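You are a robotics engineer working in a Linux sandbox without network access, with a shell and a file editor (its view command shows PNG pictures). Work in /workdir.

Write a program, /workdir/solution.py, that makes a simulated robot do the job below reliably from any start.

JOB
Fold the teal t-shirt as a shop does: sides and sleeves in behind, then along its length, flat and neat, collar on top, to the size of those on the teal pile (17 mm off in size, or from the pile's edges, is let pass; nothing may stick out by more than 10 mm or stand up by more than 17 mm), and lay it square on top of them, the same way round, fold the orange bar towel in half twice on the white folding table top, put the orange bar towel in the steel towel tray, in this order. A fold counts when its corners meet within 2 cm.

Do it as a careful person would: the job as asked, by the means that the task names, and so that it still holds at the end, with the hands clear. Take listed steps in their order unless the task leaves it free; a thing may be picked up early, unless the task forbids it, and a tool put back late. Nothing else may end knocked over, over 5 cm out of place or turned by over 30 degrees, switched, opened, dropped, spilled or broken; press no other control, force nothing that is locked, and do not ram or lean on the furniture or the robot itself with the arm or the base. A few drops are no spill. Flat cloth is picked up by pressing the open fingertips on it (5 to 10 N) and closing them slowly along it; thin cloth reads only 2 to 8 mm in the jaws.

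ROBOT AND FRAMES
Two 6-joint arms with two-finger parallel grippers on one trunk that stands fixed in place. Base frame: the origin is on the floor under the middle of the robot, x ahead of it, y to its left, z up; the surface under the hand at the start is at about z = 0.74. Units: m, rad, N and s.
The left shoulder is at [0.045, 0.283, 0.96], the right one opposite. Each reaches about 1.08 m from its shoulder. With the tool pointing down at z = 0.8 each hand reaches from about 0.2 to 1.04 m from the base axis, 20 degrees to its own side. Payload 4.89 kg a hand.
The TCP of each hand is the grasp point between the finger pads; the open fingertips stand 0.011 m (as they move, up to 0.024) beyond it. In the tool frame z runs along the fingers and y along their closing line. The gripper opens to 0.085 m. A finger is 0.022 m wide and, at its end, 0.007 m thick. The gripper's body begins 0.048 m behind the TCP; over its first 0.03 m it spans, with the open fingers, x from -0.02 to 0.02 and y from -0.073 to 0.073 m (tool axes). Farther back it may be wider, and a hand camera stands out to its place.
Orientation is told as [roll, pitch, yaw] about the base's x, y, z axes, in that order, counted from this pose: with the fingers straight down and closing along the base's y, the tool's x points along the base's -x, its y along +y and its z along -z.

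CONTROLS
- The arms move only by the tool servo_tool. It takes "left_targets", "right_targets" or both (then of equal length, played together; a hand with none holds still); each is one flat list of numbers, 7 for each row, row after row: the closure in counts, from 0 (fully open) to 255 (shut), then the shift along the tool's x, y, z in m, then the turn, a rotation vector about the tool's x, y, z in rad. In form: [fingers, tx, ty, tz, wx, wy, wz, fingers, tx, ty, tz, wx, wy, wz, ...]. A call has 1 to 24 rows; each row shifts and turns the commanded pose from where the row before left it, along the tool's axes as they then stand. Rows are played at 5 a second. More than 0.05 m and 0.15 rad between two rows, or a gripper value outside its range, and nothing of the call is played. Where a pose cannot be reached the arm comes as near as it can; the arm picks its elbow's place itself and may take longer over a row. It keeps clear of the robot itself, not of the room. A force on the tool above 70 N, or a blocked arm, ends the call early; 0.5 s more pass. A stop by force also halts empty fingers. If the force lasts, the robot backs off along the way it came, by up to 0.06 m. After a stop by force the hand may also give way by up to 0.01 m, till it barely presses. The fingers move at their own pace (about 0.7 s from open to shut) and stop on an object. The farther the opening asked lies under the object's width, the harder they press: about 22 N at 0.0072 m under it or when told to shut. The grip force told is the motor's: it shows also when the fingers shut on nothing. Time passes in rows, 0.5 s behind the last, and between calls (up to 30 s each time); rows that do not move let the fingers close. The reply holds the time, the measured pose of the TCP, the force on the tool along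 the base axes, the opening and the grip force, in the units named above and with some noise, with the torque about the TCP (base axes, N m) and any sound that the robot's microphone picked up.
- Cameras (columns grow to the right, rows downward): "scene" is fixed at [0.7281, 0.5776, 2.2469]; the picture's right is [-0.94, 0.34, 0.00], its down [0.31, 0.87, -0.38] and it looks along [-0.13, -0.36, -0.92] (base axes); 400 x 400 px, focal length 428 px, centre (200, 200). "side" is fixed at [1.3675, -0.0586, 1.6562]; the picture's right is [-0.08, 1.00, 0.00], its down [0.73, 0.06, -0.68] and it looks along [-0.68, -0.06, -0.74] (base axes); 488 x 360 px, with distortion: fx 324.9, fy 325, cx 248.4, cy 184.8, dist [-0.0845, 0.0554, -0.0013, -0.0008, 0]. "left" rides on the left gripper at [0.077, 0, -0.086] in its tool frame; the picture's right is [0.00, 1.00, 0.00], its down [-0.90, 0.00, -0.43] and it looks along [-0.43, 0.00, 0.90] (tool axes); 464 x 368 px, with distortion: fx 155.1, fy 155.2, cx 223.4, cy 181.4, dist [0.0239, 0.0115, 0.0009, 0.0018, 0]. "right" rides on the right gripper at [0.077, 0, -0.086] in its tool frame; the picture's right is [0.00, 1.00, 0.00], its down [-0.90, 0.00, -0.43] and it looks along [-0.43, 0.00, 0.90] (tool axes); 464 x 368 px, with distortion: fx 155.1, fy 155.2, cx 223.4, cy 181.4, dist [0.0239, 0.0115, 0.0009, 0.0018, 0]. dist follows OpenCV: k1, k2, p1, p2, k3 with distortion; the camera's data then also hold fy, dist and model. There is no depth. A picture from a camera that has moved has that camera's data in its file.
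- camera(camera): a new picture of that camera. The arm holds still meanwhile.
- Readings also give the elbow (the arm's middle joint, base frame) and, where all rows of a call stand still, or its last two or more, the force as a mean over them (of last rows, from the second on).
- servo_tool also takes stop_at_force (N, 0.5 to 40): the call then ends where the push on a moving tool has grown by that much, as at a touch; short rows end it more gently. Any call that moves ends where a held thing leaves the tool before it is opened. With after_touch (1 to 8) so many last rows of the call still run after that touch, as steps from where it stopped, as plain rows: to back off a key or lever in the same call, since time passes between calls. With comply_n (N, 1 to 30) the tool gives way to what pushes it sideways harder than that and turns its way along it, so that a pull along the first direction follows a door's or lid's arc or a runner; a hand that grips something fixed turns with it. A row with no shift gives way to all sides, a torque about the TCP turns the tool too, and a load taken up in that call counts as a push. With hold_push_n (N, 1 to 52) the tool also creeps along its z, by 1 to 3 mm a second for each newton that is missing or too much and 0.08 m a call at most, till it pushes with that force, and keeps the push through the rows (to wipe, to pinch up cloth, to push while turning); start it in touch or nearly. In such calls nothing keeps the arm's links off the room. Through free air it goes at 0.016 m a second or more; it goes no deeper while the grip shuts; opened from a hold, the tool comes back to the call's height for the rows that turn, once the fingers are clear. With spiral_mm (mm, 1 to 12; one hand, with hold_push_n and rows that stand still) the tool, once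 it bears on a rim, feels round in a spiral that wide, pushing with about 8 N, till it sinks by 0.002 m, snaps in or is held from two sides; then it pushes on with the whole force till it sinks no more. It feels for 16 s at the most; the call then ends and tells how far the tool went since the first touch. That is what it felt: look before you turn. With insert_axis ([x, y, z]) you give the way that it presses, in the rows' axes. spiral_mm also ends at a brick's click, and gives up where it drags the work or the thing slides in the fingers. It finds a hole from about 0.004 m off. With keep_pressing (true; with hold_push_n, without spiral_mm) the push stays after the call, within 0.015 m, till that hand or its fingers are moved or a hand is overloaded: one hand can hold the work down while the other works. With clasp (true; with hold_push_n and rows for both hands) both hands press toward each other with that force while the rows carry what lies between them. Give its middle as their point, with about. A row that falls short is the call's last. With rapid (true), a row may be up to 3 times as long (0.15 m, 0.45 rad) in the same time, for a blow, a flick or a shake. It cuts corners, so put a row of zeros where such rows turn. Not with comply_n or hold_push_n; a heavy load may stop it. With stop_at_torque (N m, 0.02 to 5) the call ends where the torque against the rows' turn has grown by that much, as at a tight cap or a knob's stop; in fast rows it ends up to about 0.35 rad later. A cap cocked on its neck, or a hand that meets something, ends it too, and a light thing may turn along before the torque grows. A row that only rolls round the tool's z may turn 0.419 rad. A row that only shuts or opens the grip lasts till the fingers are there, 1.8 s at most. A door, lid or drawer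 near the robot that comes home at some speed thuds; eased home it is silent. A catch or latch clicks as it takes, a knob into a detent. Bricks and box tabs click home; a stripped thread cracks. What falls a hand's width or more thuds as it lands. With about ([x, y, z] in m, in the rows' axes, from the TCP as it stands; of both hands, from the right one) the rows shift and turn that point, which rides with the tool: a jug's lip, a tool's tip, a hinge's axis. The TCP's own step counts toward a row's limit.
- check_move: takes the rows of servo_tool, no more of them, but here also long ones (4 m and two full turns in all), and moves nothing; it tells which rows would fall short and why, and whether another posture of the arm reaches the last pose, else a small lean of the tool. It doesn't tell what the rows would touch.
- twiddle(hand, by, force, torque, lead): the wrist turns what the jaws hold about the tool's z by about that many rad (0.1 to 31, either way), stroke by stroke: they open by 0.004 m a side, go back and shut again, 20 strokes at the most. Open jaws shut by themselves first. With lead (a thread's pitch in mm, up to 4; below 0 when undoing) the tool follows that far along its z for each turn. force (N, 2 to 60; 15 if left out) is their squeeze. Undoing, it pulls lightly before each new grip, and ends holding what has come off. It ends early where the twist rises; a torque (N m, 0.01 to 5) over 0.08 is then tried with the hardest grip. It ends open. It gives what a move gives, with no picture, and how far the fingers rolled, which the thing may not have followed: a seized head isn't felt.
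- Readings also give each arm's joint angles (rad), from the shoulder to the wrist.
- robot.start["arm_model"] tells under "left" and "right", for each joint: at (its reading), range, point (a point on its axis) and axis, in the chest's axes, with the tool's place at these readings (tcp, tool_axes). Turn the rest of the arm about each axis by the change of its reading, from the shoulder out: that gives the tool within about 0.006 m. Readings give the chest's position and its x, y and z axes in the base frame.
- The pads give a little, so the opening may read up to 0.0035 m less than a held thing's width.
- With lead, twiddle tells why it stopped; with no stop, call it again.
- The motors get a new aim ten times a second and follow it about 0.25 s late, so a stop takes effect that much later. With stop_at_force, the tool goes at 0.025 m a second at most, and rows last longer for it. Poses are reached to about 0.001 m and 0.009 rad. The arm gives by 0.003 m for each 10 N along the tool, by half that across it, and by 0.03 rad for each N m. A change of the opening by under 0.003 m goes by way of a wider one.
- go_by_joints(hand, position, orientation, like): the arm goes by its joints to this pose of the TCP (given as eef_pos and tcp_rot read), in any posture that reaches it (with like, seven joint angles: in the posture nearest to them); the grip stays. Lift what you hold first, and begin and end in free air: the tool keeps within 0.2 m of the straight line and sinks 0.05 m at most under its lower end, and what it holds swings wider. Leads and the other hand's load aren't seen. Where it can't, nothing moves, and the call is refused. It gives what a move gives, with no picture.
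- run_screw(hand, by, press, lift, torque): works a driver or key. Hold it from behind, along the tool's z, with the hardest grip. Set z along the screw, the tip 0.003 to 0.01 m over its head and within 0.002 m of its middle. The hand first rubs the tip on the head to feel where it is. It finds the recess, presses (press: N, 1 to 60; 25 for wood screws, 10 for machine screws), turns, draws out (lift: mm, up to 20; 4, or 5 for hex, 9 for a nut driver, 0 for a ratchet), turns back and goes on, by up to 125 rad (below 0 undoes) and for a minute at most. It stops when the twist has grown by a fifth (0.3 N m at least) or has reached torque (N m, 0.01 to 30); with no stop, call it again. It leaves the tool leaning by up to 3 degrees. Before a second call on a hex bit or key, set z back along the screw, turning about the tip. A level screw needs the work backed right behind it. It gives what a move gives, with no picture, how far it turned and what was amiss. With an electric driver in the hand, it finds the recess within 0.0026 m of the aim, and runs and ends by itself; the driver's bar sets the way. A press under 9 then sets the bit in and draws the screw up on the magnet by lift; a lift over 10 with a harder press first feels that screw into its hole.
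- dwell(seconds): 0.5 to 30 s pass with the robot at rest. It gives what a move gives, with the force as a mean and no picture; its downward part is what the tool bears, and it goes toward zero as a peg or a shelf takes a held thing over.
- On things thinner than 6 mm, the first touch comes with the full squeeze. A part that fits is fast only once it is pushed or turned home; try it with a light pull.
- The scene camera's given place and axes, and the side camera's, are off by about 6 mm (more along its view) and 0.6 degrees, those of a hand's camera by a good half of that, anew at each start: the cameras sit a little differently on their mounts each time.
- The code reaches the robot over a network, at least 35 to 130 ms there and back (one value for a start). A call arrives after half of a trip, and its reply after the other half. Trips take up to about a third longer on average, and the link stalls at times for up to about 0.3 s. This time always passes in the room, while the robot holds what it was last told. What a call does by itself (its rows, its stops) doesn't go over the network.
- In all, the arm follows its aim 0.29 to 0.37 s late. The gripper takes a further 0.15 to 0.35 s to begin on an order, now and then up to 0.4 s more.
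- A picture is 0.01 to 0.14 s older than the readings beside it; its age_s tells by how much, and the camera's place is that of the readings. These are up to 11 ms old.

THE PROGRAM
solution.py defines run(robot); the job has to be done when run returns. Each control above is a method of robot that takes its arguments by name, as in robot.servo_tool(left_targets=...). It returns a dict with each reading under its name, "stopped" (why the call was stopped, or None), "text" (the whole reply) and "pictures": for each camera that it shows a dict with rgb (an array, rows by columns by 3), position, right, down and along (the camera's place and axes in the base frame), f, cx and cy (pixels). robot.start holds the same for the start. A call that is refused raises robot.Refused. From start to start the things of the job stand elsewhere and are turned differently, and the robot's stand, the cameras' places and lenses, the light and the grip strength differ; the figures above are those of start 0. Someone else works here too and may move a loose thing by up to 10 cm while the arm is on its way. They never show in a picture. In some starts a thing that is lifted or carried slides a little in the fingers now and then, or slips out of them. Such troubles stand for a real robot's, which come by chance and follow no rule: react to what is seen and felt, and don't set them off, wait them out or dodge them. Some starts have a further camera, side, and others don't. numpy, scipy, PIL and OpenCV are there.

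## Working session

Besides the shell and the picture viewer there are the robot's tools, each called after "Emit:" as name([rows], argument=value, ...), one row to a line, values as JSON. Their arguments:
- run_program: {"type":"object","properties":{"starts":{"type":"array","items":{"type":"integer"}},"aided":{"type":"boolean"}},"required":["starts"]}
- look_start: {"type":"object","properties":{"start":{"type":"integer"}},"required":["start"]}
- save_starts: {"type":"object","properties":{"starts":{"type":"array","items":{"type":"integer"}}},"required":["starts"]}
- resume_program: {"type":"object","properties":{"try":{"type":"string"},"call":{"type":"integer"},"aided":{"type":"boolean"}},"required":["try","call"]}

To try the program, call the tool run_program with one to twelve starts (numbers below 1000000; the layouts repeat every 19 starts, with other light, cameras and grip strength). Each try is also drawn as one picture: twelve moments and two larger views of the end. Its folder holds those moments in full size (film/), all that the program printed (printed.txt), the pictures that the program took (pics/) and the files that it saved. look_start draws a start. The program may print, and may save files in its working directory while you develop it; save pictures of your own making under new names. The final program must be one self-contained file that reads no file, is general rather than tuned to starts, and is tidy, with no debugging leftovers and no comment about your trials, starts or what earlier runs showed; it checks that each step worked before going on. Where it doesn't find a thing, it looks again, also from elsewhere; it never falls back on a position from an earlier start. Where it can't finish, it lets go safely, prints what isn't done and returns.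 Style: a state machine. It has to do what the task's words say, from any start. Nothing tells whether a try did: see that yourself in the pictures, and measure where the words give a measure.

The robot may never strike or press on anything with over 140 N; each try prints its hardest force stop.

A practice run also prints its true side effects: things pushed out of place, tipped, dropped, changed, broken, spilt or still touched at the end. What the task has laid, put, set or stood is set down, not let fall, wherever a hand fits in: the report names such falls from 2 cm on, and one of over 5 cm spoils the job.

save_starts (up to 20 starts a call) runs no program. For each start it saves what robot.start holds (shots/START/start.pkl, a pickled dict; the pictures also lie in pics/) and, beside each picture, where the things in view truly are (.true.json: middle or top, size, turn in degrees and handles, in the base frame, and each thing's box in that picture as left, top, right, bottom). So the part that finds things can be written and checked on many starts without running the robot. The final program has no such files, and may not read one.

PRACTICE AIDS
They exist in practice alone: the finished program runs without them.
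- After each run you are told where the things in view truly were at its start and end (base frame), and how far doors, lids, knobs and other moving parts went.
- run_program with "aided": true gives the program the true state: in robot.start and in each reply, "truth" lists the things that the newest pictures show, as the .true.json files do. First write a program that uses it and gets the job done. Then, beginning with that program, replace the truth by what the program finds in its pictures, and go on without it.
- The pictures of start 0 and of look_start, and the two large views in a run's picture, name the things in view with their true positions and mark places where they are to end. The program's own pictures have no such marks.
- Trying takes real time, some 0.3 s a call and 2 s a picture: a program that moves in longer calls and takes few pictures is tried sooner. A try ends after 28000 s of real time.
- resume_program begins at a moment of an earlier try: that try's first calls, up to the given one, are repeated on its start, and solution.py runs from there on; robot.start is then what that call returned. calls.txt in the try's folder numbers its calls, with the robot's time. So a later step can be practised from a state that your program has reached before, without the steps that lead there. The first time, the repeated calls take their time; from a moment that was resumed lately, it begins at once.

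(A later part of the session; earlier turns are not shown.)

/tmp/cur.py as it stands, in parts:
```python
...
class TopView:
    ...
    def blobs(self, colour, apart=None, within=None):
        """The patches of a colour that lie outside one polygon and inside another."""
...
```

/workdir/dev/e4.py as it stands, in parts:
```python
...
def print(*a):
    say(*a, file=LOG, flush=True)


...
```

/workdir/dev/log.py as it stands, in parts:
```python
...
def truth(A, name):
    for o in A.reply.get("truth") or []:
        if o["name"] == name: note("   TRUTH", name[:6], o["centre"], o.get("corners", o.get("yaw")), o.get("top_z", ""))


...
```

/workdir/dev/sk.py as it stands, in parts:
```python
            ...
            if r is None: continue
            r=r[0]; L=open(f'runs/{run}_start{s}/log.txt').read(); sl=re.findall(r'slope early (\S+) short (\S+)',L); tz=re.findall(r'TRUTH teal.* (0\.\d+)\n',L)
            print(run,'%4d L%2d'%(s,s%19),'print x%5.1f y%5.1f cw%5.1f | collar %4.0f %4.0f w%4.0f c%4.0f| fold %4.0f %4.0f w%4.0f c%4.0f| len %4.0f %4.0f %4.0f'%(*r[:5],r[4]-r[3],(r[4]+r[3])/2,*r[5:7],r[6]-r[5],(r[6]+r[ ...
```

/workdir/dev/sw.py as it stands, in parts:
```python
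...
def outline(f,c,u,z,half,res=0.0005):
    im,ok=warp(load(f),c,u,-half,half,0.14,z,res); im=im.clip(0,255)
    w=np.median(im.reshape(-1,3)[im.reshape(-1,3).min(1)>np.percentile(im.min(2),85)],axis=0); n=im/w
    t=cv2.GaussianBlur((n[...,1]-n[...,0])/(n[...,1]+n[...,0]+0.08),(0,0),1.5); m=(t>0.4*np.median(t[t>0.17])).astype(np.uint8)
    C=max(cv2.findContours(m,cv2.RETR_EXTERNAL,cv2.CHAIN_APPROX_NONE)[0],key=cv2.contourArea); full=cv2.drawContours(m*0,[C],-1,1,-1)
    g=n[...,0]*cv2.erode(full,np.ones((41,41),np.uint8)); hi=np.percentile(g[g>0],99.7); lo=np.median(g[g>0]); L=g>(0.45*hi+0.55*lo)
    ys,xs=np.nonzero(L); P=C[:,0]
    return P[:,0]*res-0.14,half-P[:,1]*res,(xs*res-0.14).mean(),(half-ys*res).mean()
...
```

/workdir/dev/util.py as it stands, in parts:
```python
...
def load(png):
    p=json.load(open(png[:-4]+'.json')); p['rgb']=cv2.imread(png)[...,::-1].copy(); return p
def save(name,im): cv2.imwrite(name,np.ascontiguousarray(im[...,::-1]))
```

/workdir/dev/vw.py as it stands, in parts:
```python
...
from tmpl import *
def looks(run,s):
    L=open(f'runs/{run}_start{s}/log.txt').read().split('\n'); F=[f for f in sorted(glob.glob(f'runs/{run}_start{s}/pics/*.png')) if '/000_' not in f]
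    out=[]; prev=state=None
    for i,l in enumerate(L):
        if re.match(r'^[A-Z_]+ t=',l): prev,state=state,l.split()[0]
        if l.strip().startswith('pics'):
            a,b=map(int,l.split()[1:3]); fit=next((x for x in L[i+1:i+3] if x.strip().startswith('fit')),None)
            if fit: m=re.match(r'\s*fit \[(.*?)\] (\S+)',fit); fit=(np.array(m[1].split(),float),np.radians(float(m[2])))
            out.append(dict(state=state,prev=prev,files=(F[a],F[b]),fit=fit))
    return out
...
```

```bash
cd /workdir; cat dev/tc.py; cat dev/tmpl.py | head -40; cat > dev/seq.py <<'EOF'
import sys,glob,json
for f in sorted(glob.glob(f'runs/{sys.argv[1]}/pics/*.json')):
    j=json.load(open(f)); print(f.split('/')[-1],[round(x,3) for x in j.get('position',[])])
EOF
python dev/seq.py 023_start1015
```

```text
"""tc.py RUN starts ...: outline fit of the towel in the tray"""
import sys; sys.path.insert(0,'dev')
from vw import *
import runpy; G=runpy.run_path('/tmp/cur.py')
for run,S in zip(sys.argv[1::2],sys.argv[2::2]):
  for s in eval(S):
    LL=[l for l in looks(run,s) if l['state']=='INSPECT_TRAY']
    if not LL: continue
    c=np.array(truth(s%19)['towel tray']['top'][:2])
    B=[G['largest'](G['TopView']([load(f)],c,0.34,0.748).blobs('orange')) for f in LL[-1]['files']]
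    m=np.mean([b.centre for b in B],0); P=np.vstack([b.points[::3]-b.centre+m for b in B])
    f=G['best_fit'](P,G['box_shape'](G['TOWEL_SIZE']/2),np.radians([0,45,90,-45]))
    hull=np.mean([1-b.area/np.prod(cv2.minAreaRect(b.points.astype(np.float32))[1]) for b in B])
    print(run,s,'err %.1f'%(1000*f.error),'size',(1000*np.ptp(f.local,axis=0)).round(),'unfilled %.3f'%hull)
import sys; sys.path.insert(0,'dev')
from util import *
def truth(s):
    T={}
    for c in ('side','scene','left','right'):
        for o in json.load(open(f'shots/{s}/pics/000_{c}.true.json'))['things']:
            k=o['name']
            if k=='folded teal t-shirt' and o['centre'][2]<0.76: k='low'
            T[k]=o
    import os
    if os.path.exists(f'/workdir/runs/009_start{190+s%19}/truth.json'): T={**json.load(open(f'/workdir/runs/009_start{190+s%19}/truth.json')),**T}
    return T
def warp(p,org,u,s0,s1,w,z,res):
    v=np.array([u[1],-u[0]])
    S,Tt=np.meshgrid(np.arange(s1,s0,-res),np.arange(-w,w,res),indexing='ij')
    P=np.concatenate([org+S[...,None]*u+Tt[...,None]*v,np.full(S.shape+(1,),z)],-1)
    a,b=project(p,P); a=np.nan_to_num(a,nan=-10).astype(np.float32); b=np.nan_to_num(b,nan=-10).astype(np.float32)
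    im=cv2.remap(p['rgb'],a-0.5,b-0.5,cv2.INTER_CUBIC).astype(float)
    ok=(a>2)&(a<462)&(b>2)&(b<208)
    return im,ok
if __name__=='__main__':
    acc=0;n=0;acc2=0;n2=0
    for s in range(19):
        T=truth(s); d=pickle.load(open(f'shots/{s}/start.pkl','rb'))
        C=np.array(T['teal t-shirt']['corners'])[:,:2]; hem=C[2:].mean(0); u=C[:2].mean(0)-hem; u/=np.linalg.norm(u)
        for h in('left','right'):
            im,ok=warp(d['pictures'][h],hem,u,-0.03,0.48,0.29,0.742,0.0006)
            acc=acc+im*ok[...,None]; n=n+ok[...,None]
        if 'folded teal t-shirt' in T:
            p=T['folded teal t-shirt']; a=np.radians(p['yaw']-90); pu=-np.array([np.cos(a),np.sin(a)])
            for h in('left','right'):
                if abs(d[h+'_eef_pos'][1]-p['centre'][1])>0.3: continue
                im,ok=warp(d['pictures'][h],np.array(p['centre'][:2]),pu,-0.255,0.255,0.16,0.776,0.0006)
                acc2=acc2+im*ok[...,None]; n2=n2+ok[...,None]
    A=(acc/np.maximum(n,1)).astype(np.uint8); B=(acc2/np.maximum(n2,1)).astype(np.uint8)
    f=A.astype(float); m=((f[...,1]-f[...,0])/(f[...,1]+f[...,0]+1)>0.13).astype(np.uint8)
    m=cv2.morphologyEx(m,cv2.MORPH_OPEN,np.ones((3,3)))
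    c=max(cv2.findContours(m,cv2.RETR_EXTERNAL,cv2.CHAIN_APPROX_NONE)[0],key=cv2.contourArea)
    ap=cv2.approxPolyDP(c,2.5,True)[:,0]
    print(np.round(np.c_[0.48-ap[:,1]*0.0006,-0.29+ap[:,0]*0.0006],4))
000_left.json [0.567, 0.077, 1.072]
000_right.json [0.467, -0.368, 1.12]
000_scene.json [0.9, 0.175, 1.971]
000_side.json [1.416, 0.052, 1.613]
002_left.json [0.65, 0.527, 1.29]
003_right.json [0.649, -0.526, 1.29]
006_left.json [0.651, 0.227, 1.289]
007_right.json [0.651, -0.225, 1.288]
011_right.json [0.645, 0.066, 1.265]
014_right.json [0.645, -0.069, 1.266]
018_right.json [0.757, -0.068, 0.881]
019_left.json [0.415, -0.107, 0.881]
032_right.json [0.65, -0.083, 1.163]
035_right.json [0.651, 0.026, 1.163]
037_right.json [0.646, 0.065, 1.284]
040_right.json [0.648, -0.075, 1.283]
044_right.json [0.75, 0.024, 0.878]
045_left.json [0.408, 0.002, 0.879]
058_right.json [0.654, -0.096, 1.042]
061_right.json [0.653, -0.019, 1.043]
065_left.json [0.743, 0.426, 1.06]
067_left.json [0.744, 0.35, 1.061]
071_left.json [0.651, 0.074, 0.872]
072_right.json [0.672, -0.196, 0.87]
080_left.json [0.564, 0.461, 1.138]
092_left.json [0.737, 0.418, 1.074]
095_left.json [0.738, 0.346, 1.076]
109_left.json [0.738, 0.346, 1.075]
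112_left.json [0.738, 0.419, 1.076]
115_right.json [0.681, -0.407, 1.123]
118_right.json [0.681, -0.506, 1.123]
121_right.json [0.656, -0.276, 0.88]
127_right.json [0.627, -0.031, 1.124]
129_right.json [0.629, -0.128, 1.122]
133_right.json [0.406, -0.103, 0.878]
134_left.json [0.696, -0.083, 0.877]
145_right.json [0.623, -0.071, 1.022]
148_right.json [0.624, 0.001, 1.022]
151_left.json [0.613, 0.113, 0.869]
152_right.json [0.63, -0.153, 0.87]
165_right.json [0.538, -0.061, 0.988]
168_right.json [0.538, 0.005, 0.991]
171_left.json [0.416, 0.487, 1.054]
173_left.json [0.417, 0.409, 1.054]
175_left.json [0.45, -0.119, 0.879]
198_left.json [0.567, 0.522, 1.288]
199_right.json [0.569, -0.524, 1.286]
201_left.json [0.569, 0.221, 1.291]
202_right.json [0.569, -0.224, 1.287]
205_right.json [0.533, 0.012, 1.119]
208_right.json [0.534, -0.087, 1.119]
211_left.json [0.421, 0.485, 1.055]
213_left.json [0.421, 0.408, 1.054]
215_left.json [0.467, -0.132, 0.878]
223_left.json [0.579, 0.464, 1.04]
228_left.json [0.42, 0.408, 1.053]
231_left.json [0.422, 0.486, 1.054]
233_left.json [0.423, 0.48, 0.996]
235_left.json [0.422, 0.414, 0.997]
```

```bash
cd /workdir; python - <<'EOF'
s=open('dev/vw.py').read()
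s=s.replace('''def looks(run,s):
''','''def looks_by_height(run,s):
    import runpy
    global GG
    GG=globals().get('GG') or runpy.run_path('/tmp/cur.py')
    F=[f for f in sorted(glob.glob(f'runs/{run}_start{s}/pics/*.png')) if '/000_' not in f]; J=[json.load(open(f[:-3]+'json')) for f in F]
    tray=np.array(truth(s%19)['towel tray']['top'][:2]); out=[]; i=0
    while i<len(F)-1:
        a,b=J[i],J[i+1]; z=a['position'][2]
        if F[i][-8:]!=F[i+1][-8:] or abs(z-b['position'][2])>0.03 or np.dot(a['right'],b['right'])>-0.7: i+=1; continue
        c=(np.array(a['position'][:2])+b['position'][:2])/2
        name=min({'FIND_THINGS':1.265,'FOLD_FIRST_SIDE':1.164,'FOLD_SECOND_SIDE':1.043,'pile':1.061,'STACK':1.076,'SLIDE_TOWEL':1.122,'FOLD_TOWEL_ONCE':1.022,'FOLD_TOWEL_TWICE':0.993,'tray':1.054}.items(),key=lambda kv:abs(kv[1]-max(z,b['position'][2])))[0]
        l=dict(state='INSPECT',prev=name,files=(F[i],F[i+1]),fit=None)
        if name=='STACK': l.update(state='INSPECT_STACK')
        if name=='FOLD_TOWEL_TWICE' and np.linalg.norm(c-tray)<0.1: l.update(state='INSPECT_TRAY',prev='LAY_TOWEL')
        elif name in('FOLD_TOWEL_TWICE','FOLD_TOWEL_ONCE','FOLD_SECOND_SIDE','SLIDE_TOWEL'):
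            shirt='SIDE' in name
            shape=GG['shirt_shape'](GG['FOLDED_SIDE'],GG['FOLDED_SIDE']) if shirt else GG['box_shape'](GG['TOWEL_SIZE']*((0.5,0.5) if 'TWICE' in name else (1,0.5)))
            try:
                B=[min(GG['TopView']([load(f)],c,0.34,0.744,0.002).blobs('teal' if shirt else 'orange'),key=lambda b:np.linalg.norm(b.centre-c)) for f in l['files']]
                m=np.mean([b.centre for b in B],0); f=GG['best_fit'](np.vstack([b.points[::2]-b.centre+m for b in B]),shape,np.radians([0,180] if shirt else [0,90]))
                l.update(fit=(f.origin,f.angle),size=np.ptp(f.local,axis=0))
            except ValueError: pass
        out.append(l); i+=2
    return out
import functools,os
@functools.cache
def looks(run,s):
    if not os.path.exists(f'runs/{run}_start{s}/log.txt'): return looks_by_height(run,s)
''')
open('dev/vw.py','w').write(s)
s=open('dev/sk.py').read()
s=s.replace("L=open(f'runs/{run}_start{s}/log.txt').read();","L=open(f'runs/{run}_start{s}/log.txt').read() if os.path.exists(f'runs/{run}_start{s}/log.txt') else '';")
open('dev/sk.py','w').write(s)
EOF
S="[1007,1008,1010,1011,1012,1014,1015,1017,1018,1019,1020,1023]"; python dev/vw.py 023 "$S" INSPECT_STACK:0:0:0.0008,INSPECT_STACK:-1:0:0.0008 6; python dev/sk.py 023 "$S"; python dev/tc.py 023 "$S"
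```

```text
023 1007 L 0 print x -2.3 y -3.3 cw  1.2 | collar  -92   91 w 183 c  -0| fold  -81   76 w 157 c  -2| len -120  114  233 
023 1008 L 1 print x 13.5 y -5.0 cw  5.4 | collar -101  113 w 214 c   6| fold  -82   88 w 170 c   3| len -117  121  238 
023 1010 L 3 print x  0.4 y -7.3 cw -1.9 | collar  -93  101 w 194 c   4| fold  -87   80 w 167 c  -4| len -124  121  245 
023 1011 L 4 print x  3.5 y-10.3 cw -1.2 | collar  -94   99 w 193 c   2| fold  -82   80 w 162 c  -1| len -123  115  238 
023 1012 L 5 print x  3.7 y -9.3 cw -2.4 | collar  -98   98 w 196 c   0| fold  -82   83 w 165 c   1| len -121  114  236 
023 1014 L 7 print x -1.2 y  0.6 cw -0.4 | collar  -97   92 w 188 c  -3| fold  -85   78 w 163 c  -3| len -122  119  241 
023 1015 L 8 print x 13.1 y -0.8 cw  2.4 | collar  -96  108 w 204 c   6| fold  -82   82 w 164 c  -0| len -122  123  246 
023 1017 L10 print x  2.1 y-14.8 cw -2.5 | collar  -94   96 w 190 c   1| fold  -82   77 w 159 c  -2| len -120  102  222 
023 1018 L11 print x  2.3 y-18.5 cw -2.4 | collar  -92   93 w 184 c   0| fold  -80   83 w 162 c   1| len -128  115  243 
023 1019 L12 print x -3.7 y -9.9 cw -3.5 | collar  -94  102 w 196 c   4| fold  -83   76 w 159 c  -3| len -124  115  240 
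023 1020 L13 print x  0.4 y-12.9 cw -1.8 | collar  -98   94 w 192 c  -2| fold  -86   80 w 166 c  -3| len -116  116  232 
023 1007 err 2.4 size [167. 127.] unfilled 0.038
023 1008 err 1.1 size [174. 132.] unfilled 0.034
023 1010 err 2.0 size [178. 137.] unfilled 0.055
023 1011 err 1.1 size [174. 131.] unfilled 0.043
023 1012 err 1.3 size [172. 136.] unfilled 0.045
023 1014 err 1.4 size [172. 129.] unfilled 0.040
023 1015 err 6.5 size [191. 161.] unfilled 0.179
023 1017 err 3.6 size [164. 125.] unfilled 0.036
023 1018 err 1.8 size [177. 137.] unfilled 0.054
023 1019 err 1.1 size [171. 132.] unfilled 0.042
023 1020 err 1.3 size [176. 136.] unfilled 0.059
023 1023 err 2.2 size [179. 135.] unfilled 0.046
numpy/_core/fromnumeric.py:3860: RuntimeWarning: Mean of empty slice.
  return _methods._mean(a, axis=axis, dtype=dtype,
numpy/_core/_methods.py:136: RuntimeWarning: invalid value encountered in divide
  ret = um.true_divide(
numpy/_core/_methods.py:144: RuntimeWarning: invalid value encountered in scalar divide
  ret = ret.dtype.type(ret / rcount)
Traceback (most recent call last):
  File "/workdir/dev/sk.py", line 25, in <module>
    r=measure(run,s)
  File "/workdir/dev/sk.py", line 12, in measure
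    C=max(cv2.findContours(m,cv2.RETR_EXTERNAL,cv2.CHAIN_APPROX_NONE)[0],key=cv2.contourArea); full=cv2.drawContours(m*0,[C],-1,1,-1)
ValueError: max() iterable argument is empty
```

View /workdir/dev/o.png

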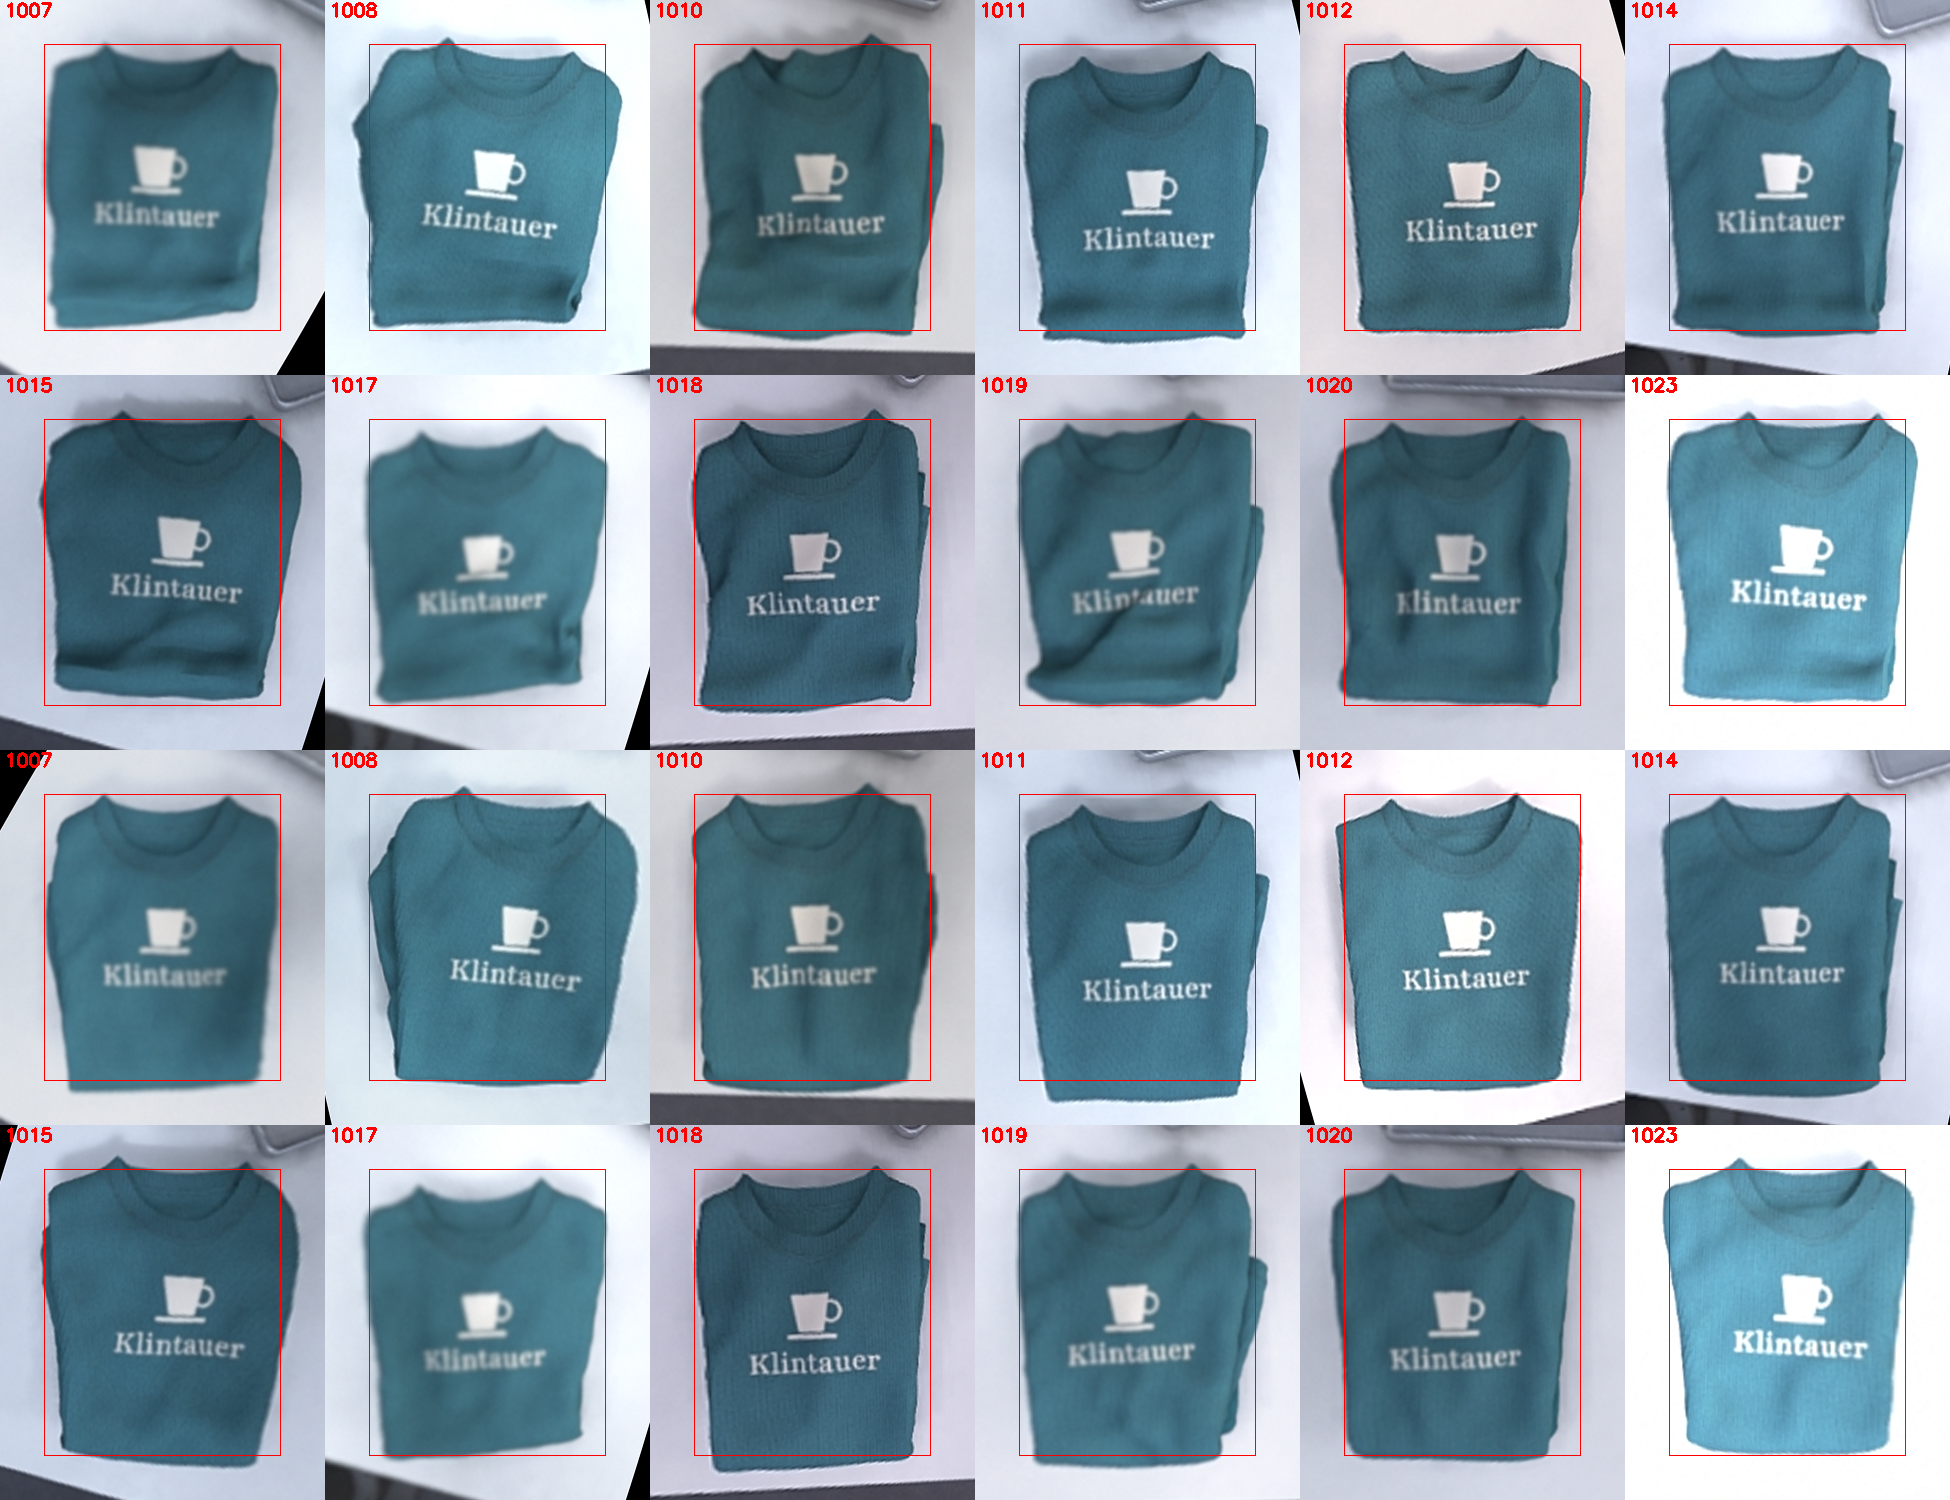

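```bash
cd /workdir; sed -i "s/        if name=='STACK': l.update(state='INSPECT_STACK')/        if name=='STACK' and np.linalg.norm(c-truth(s%19)['folded teal t-shirt']['centre'][:2])<0.08: l.update(state='INSPECT_STACK')/" dev/vw.py; S="[1007,1008,1010,1011,1012,1014,1015,1017,1018,1019,1020,1023]"; python dev/sw.py 023 "$S"; python dev/sk.py 023 "[1023]"; python dev/vw.py 023 "$S" FOLD_TOWEL_TWICE:0:0:0.0008,INSPECT_TRAY:-1:0:0.0009 6
```

```text
023 1007 strip  -85/ 82  -84/ 80  -85/ 80  -84/ 80  -86/ 82  -85/ 83 | stack  -78/ 78  -83/ 83  -90/ 87  -90/ 91  -87/ 92  -83/ 94
023 1008 strip  -79/ 78  -78/ 80  -78/ 81  -79/ 81  -79/ 80  -79/ 80 | stack  -95/ 72 -100/ 83 -109/ 90 -114/ 97 -114/ 99  -97/ 96
023 1010 strip  -84/ 73  -83/ 72  -85/ 74  -85/ 75  -87/ 75  -86/ 76 | stack  -87/ 79  -88/ 90  -91/101  -92/101  -91/ 96  -93/ 91
023 1011 strip  -86/ 80  -84/ 77  -84/ 77  -83/ 77  -86/ 78  -85/ 77 | stack  -84/ 77  -90/ 81  -94/ 87  -95/ 93  -96/ 95  -97/ 85
023 1012 strip  -85/ 78  -84/ 74  -83/ 77  -84/ 78  -86/ 79  -86/ 79 | stack  -85/ 79  -90/ 85  -96/ 89  -97/ 91  -99/ 93 -101/ 94
023 1014 strip  -78/ 71  -77/ 81  -77/ 80  -77/ 80  -77/ 81  -77/ 83 | stack  -83/ 79  -86/ 82  -91/ 88  -93/ 94  -95/ 87  -96/ 84
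023 1015 strip  -83/ 76  -82/ 74  -84/ 76  -84/ 77  -87/ 79  -89/ 79 | stack  -95/ 68  -97/ 79 -102/ 89 -108/ 94 -109/ 95 -103/ 93
023 1017 strip  -83/ 81  -82/ 79  -85/ 84  -86/ 84  -88/ 85  -88/ 85 | stack  -83/ 75  -87/ 82  -92/ 88  -94/ 93  -96/ 93  -92/ 92
023 1018 strip  -84/ 82  -85/ 79  -83/ 78  -82/ 77  -84/ 79  -86/ 80 | stack  -83/ 81  -86/ 84  -90/ 86  -94/ 91  -94/ 86  -92/ 84
023 1019 strip  -84/ 76  -82/ 74  -82/ 76  -83/ 76  -85/ 77  -85/ 78 | stack  -79/ 80  -84/ 91  -88/102  -90/106  -90/ 93  -90/ 94
023 1020 strip  -82/ 74  -82/ 73  -83/ 75  -82/ 75  -84/ 77  -86/ 77 | stack  -86/ 79  -89/ 83  -94/ 86  -96/ 90  -98/ 91  -98/ 93
numpy/_core/fromnumeric.py:3860: RuntimeWarning: Mean of empty slice.
  return _methods._mean(a, axis=axis, dtype=dtype,
numpy/_core/_methods.py:136: RuntimeWarning: invalid value encountered in divide
  ret = um.true_divide(
numpy/_core/_methods.py:144: RuntimeWarning: invalid value encountered in scalar divide
  ret = ret.dtype.type(ret / rcount)
Traceback (most recent call last):
  File "/workdir/dev/sw.py", line 24, in <module>
    e=edges(l['files'],c+0.22*u,u,0.747,0.26,np.array([0.015,0.08,0.22,0.3,0.36,0.4])-0.22)
  File "/workdir/dev/sw.py", line 15, in edges
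    X,Y,cx,cy=outline(f,c,u,z,half); r=[]
              ~~~~~~~^^^^^^^^^^^^^^
  File "/workdir/dev/sw.py", line 8, in outline
    C=max(cv2.findContours(m,cv2.RETR_EXTERNAL,cv2.CHAIN_APPROX_NONE)[0],key=cv2.contourArea); full=cv2.drawContours(m*0,[C],-1,1,-1)
ValueError: max() iterable argument is empty
numpy/_core/fromnumeric.py:3860: RuntimeWarning: Mean of empty slice.
  return _methods._mean(a, axis=axis, dtype=dtype,
numpy/_core/_methods.py:136: RuntimeWarning: invalid value encountered in divide
  ret = um.true_divide(
numpy/_core/_methods.py:144: RuntimeWarning: invalid value encountered in scalar divide
  ret = ret.dtype.type(ret / rcount)
Traceback (most recent call last):
  File "/workdir/dev/sk.py", line 25, in <module>
    r=measure(run,s)
  File "/workdir/dev/sk.py", line 12, in measure
    C=max(cv2.findContours(m,cv2.RETR_EXTERNAL,cv2.CHAIN_APPROX_NONE)[0],key=cv2.contourArea); full=cv2.drawContours(m*0,[C],-1,1,-1)
ValueError: max() iterable argument is empty
```

View /workdir/dev/o.png

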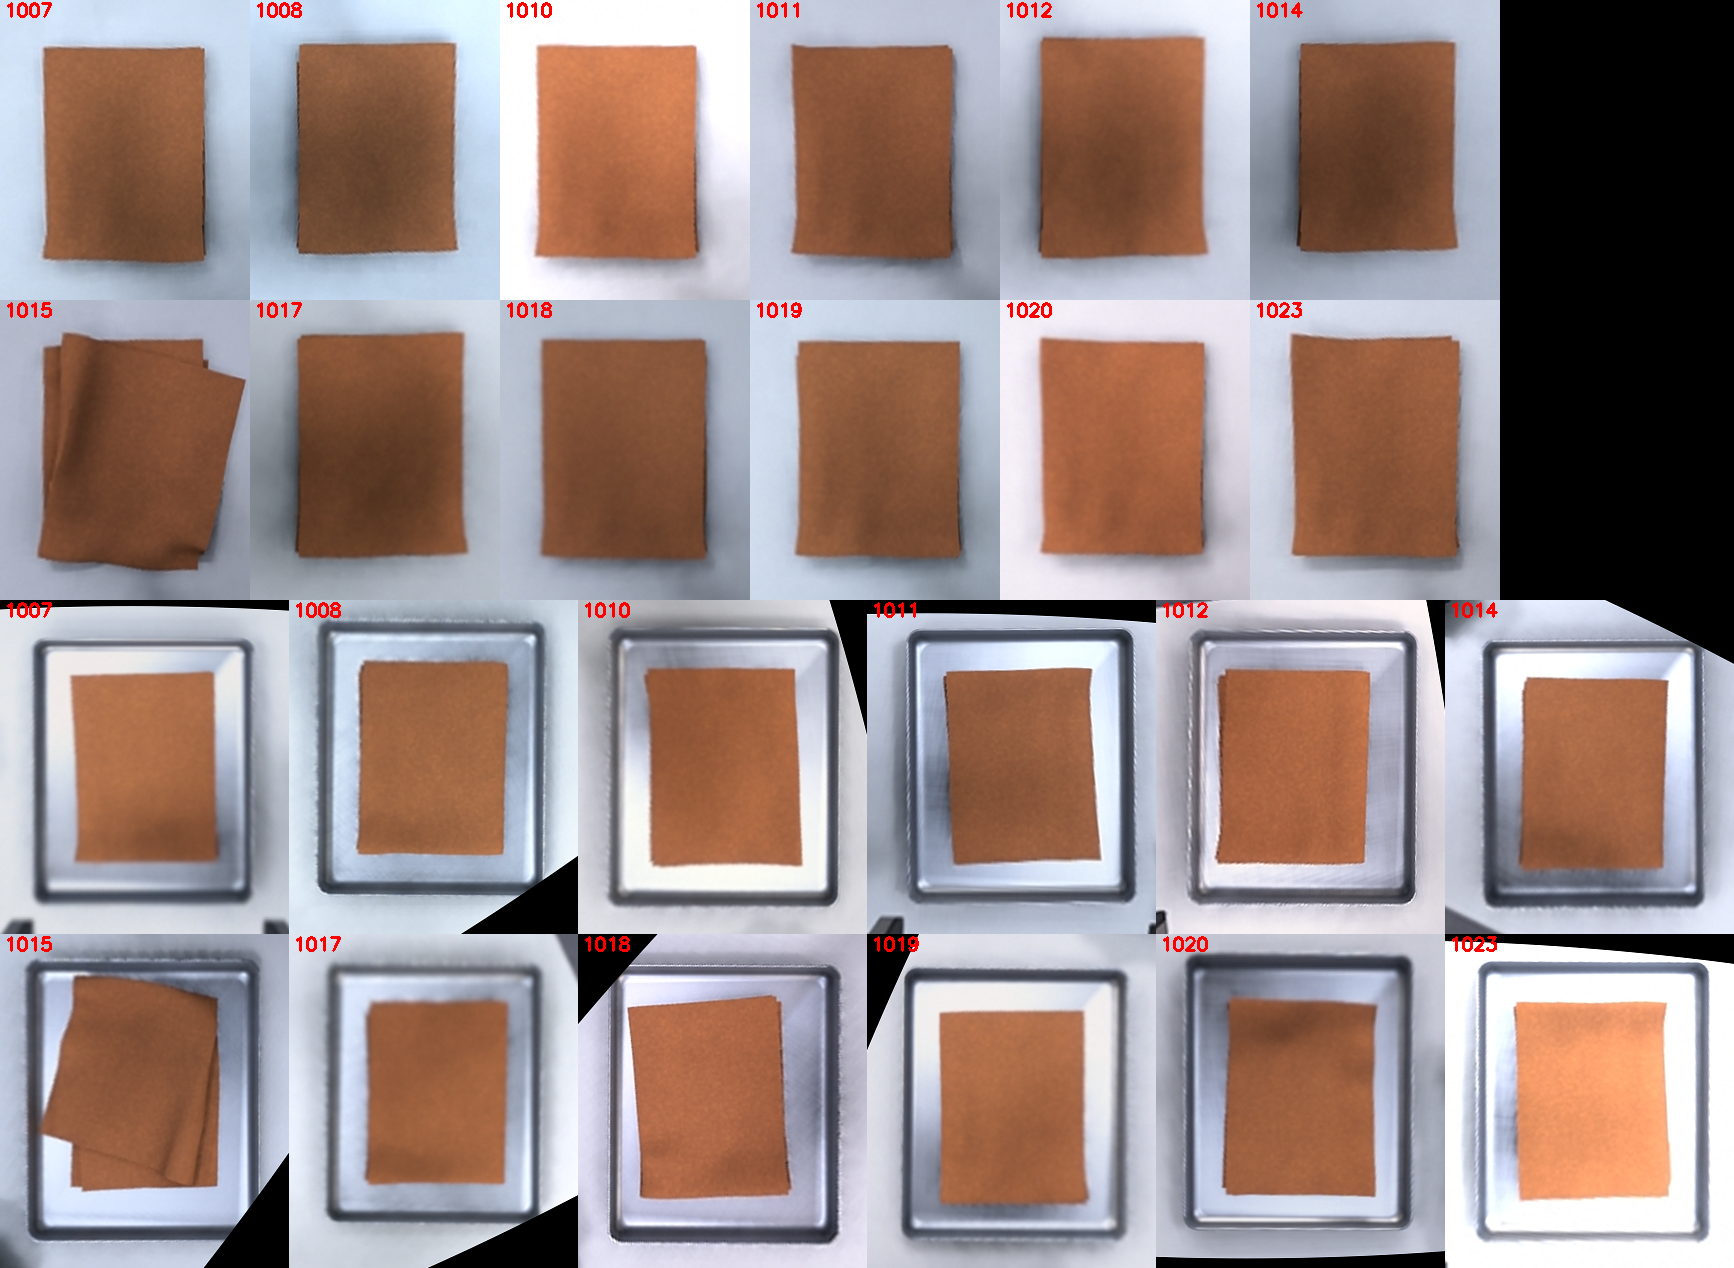

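```bash
cd /workdir; sed -i 's/min(1)>np.percentile/min(1)>=np.percentile/' dev/sk.py dev/sw.py; python dev/sk.py 023 "[1023]"; for s in 1015 1012 1014 1011; do echo $s; python dev/seq.py 023_start$s | awk '$4+0>1.015 && $4+0<1.03 || ($4+0>0.985 && $4+0<0.996)' | head -4 | tr '\n' ' '; echo; done; sed -n 118,150p runs/023_start1015/calls.txt | tr '\n' ';'; ls runs/023_start1015/film; cat runs/023_start1015/pics/152_right.json | head -c 900
```

```text
023 1023 L16 print x  9.1 y -7.0 cw  2.9 | collar  -98  102 w 200 c   2| fold  -81   84 w 165 c   1| len -115  121  235 
1015
145_right.json [0.623, -0.071, 1.022] 148_right.json [0.624, 0.001, 1.022] 165_right.json [0.538, -0.061, 0.988] 168_right.json [0.538, 0.005, 0.991] 
1012
142_left.json [0.631, 0.001, 1.021] 144_left.json [0.629, 0.071, 1.021] 164_left.json [0.544, 0.056, 0.989] 166_left.json [0.543, -0.008, 0.991] 
1014
142_left.json [0.629, 0.004, 1.022] 144_left.json [0.628, 0.075, 1.021] 163_left.json [0.547, 0.048, 0.99] 165_left.json [0.548, -0.015, 0.992] 
1011
137_right.json [0.628, -0.008, 1.024] 139_right.json [0.629, -0.08, 1.023] 158_right.json [0.548, -0.049, 0.992] 161_right.json [0.548, 0.015, 0.992] 
118 298.7 s camera;119 302.0 s servo_tool;120 305.9 s servo_tool;121 306.0 s camera;122 306.0 s camera;123 307.4 s servo_tool;124 312.3 s servo_tool;125 314.0 s servo_tool;126 315.2 s servo_tool;127 316.3 s servo_tool;128 318.4 s servo_tool;129 322.8 s servo_tool;130 324.3 s servo_tool;131 326.0 s servo_tool;132 329.4 s servo_tool;133 331.0 s servo_tool;134 331.1 s camera;135 336.4 s servo_tool;136 336.5 s camera;137 339.8 s servo_tool;138 342.9 s servo_tool;139 343.0 s camera;140 348.3 s servo_tool;141 348.4 s camera;142 352.9 s servo_tool;143 352.9 s camera;144 354.3 s servo_tool;145 357.0 s servo_tool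;146 362.7 s servo_tool;147 366.1 s servo_tool;148 367.9 s servo_tool;149 369.9 s servo_tool;150 371.2 s servo_tool;00_0s.png
01_28s.png
02_51s.png
03_85s.png
04_106s.png
05_141s.png
06_170s.png
07_221s.png
08_264s.png
09_336s.png
10_394s.png
11_483s.png
{"position": [0.63, -0.1532, 0.8697], "right": [-0.9978, -0.0662, 0.0035], "down": [-0.0551, 0.8577, 0.5112], "along": [-0.0368, 0.5099, -0.8595], "f": 155.1, "cx": 223.4, "cy": 181.4, "fy": 155.2, "dist": [0.0239, 0.0115, 0.0009, 0.0018, 0], "model": "radial", "age_s": 0.083}
```

View /workdir/runs/023_start1015/film.png

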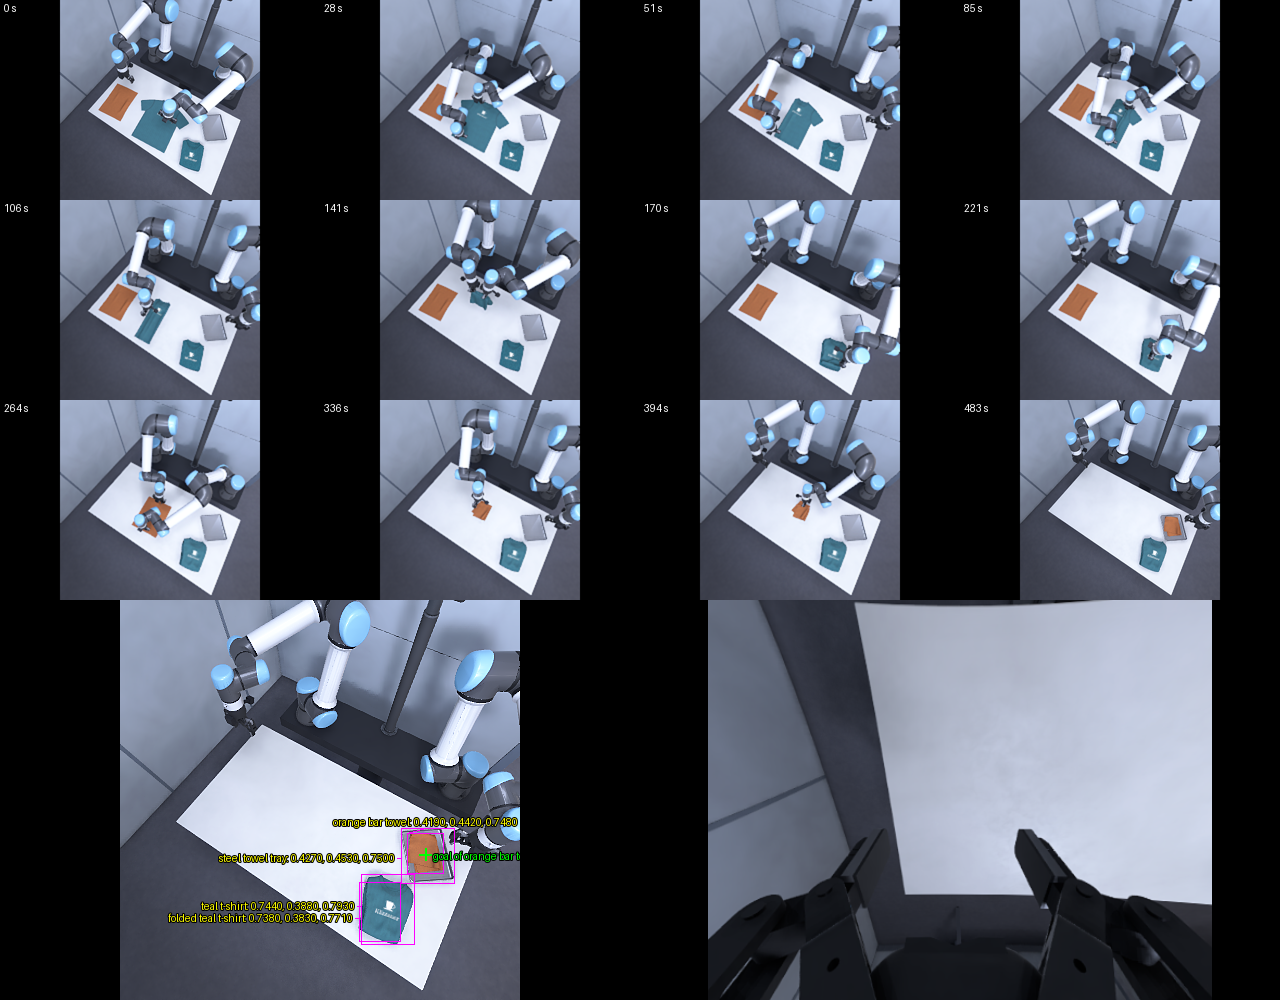

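```bash
cd /workdir; python - <<'EOF'
from PIL import Image; import numpy as np,glob
F=[glob.glob(f'runs/023_start1015/pics/{n}_*.png')[0] for n in (145,148,151,152,165,168,175,215)]
I=[np.array(Image.open(f).convert('RGB')) for f in F]
Image.fromarray(np.vstack([np.hstack(I[i:i+4]) for i in (0,4)])).save('dev/o.png')
EOF
for s in 1014 1011; do awk '{print $2,$4}' runs/023_start$s/calls.txt | sed -n 108,130p | tr '\n' ';'; echo; done
```

```text
287.9 servo_tool;291.9 servo_tool;295.1 servo_tool;295.2 camera;300.7 servo_tool;300.8 camera;304.6 servo_tool;308.6 servo_tool;308.7 camera;308.8 camera;310.3 servo_tool;314.5 servo_tool;320.2 servo_tool;322.0 servo_tool;323.2 servo_tool;324.4 servo_tool;326.7 servo_tool;331.1 servo_tool;332.5 servo_tool;334.3 servo_tool;337.8 servo_tool;339.6 servo_tool;339.7 camera;
289.5 servo_tool;289.6 camera;293.4 servo_tool;299.0 servo_tool;299.1 camera;299.2 camera;300.6 servo_tool;304.8 servo_tool;310.6 servo_tool;314.1 servo_tool;315.3 servo_tool;316.5 servo_tool;318.5 servo_tool;322.9 servo_tool;324.7 servo_tool;326.6 servo_tool;330.1 servo_tool;331.7 servo_tool;331.8 camera;337.3 servo_tool;337.4 camera;340.8 servo_tool;343.9 servo_tool;
```

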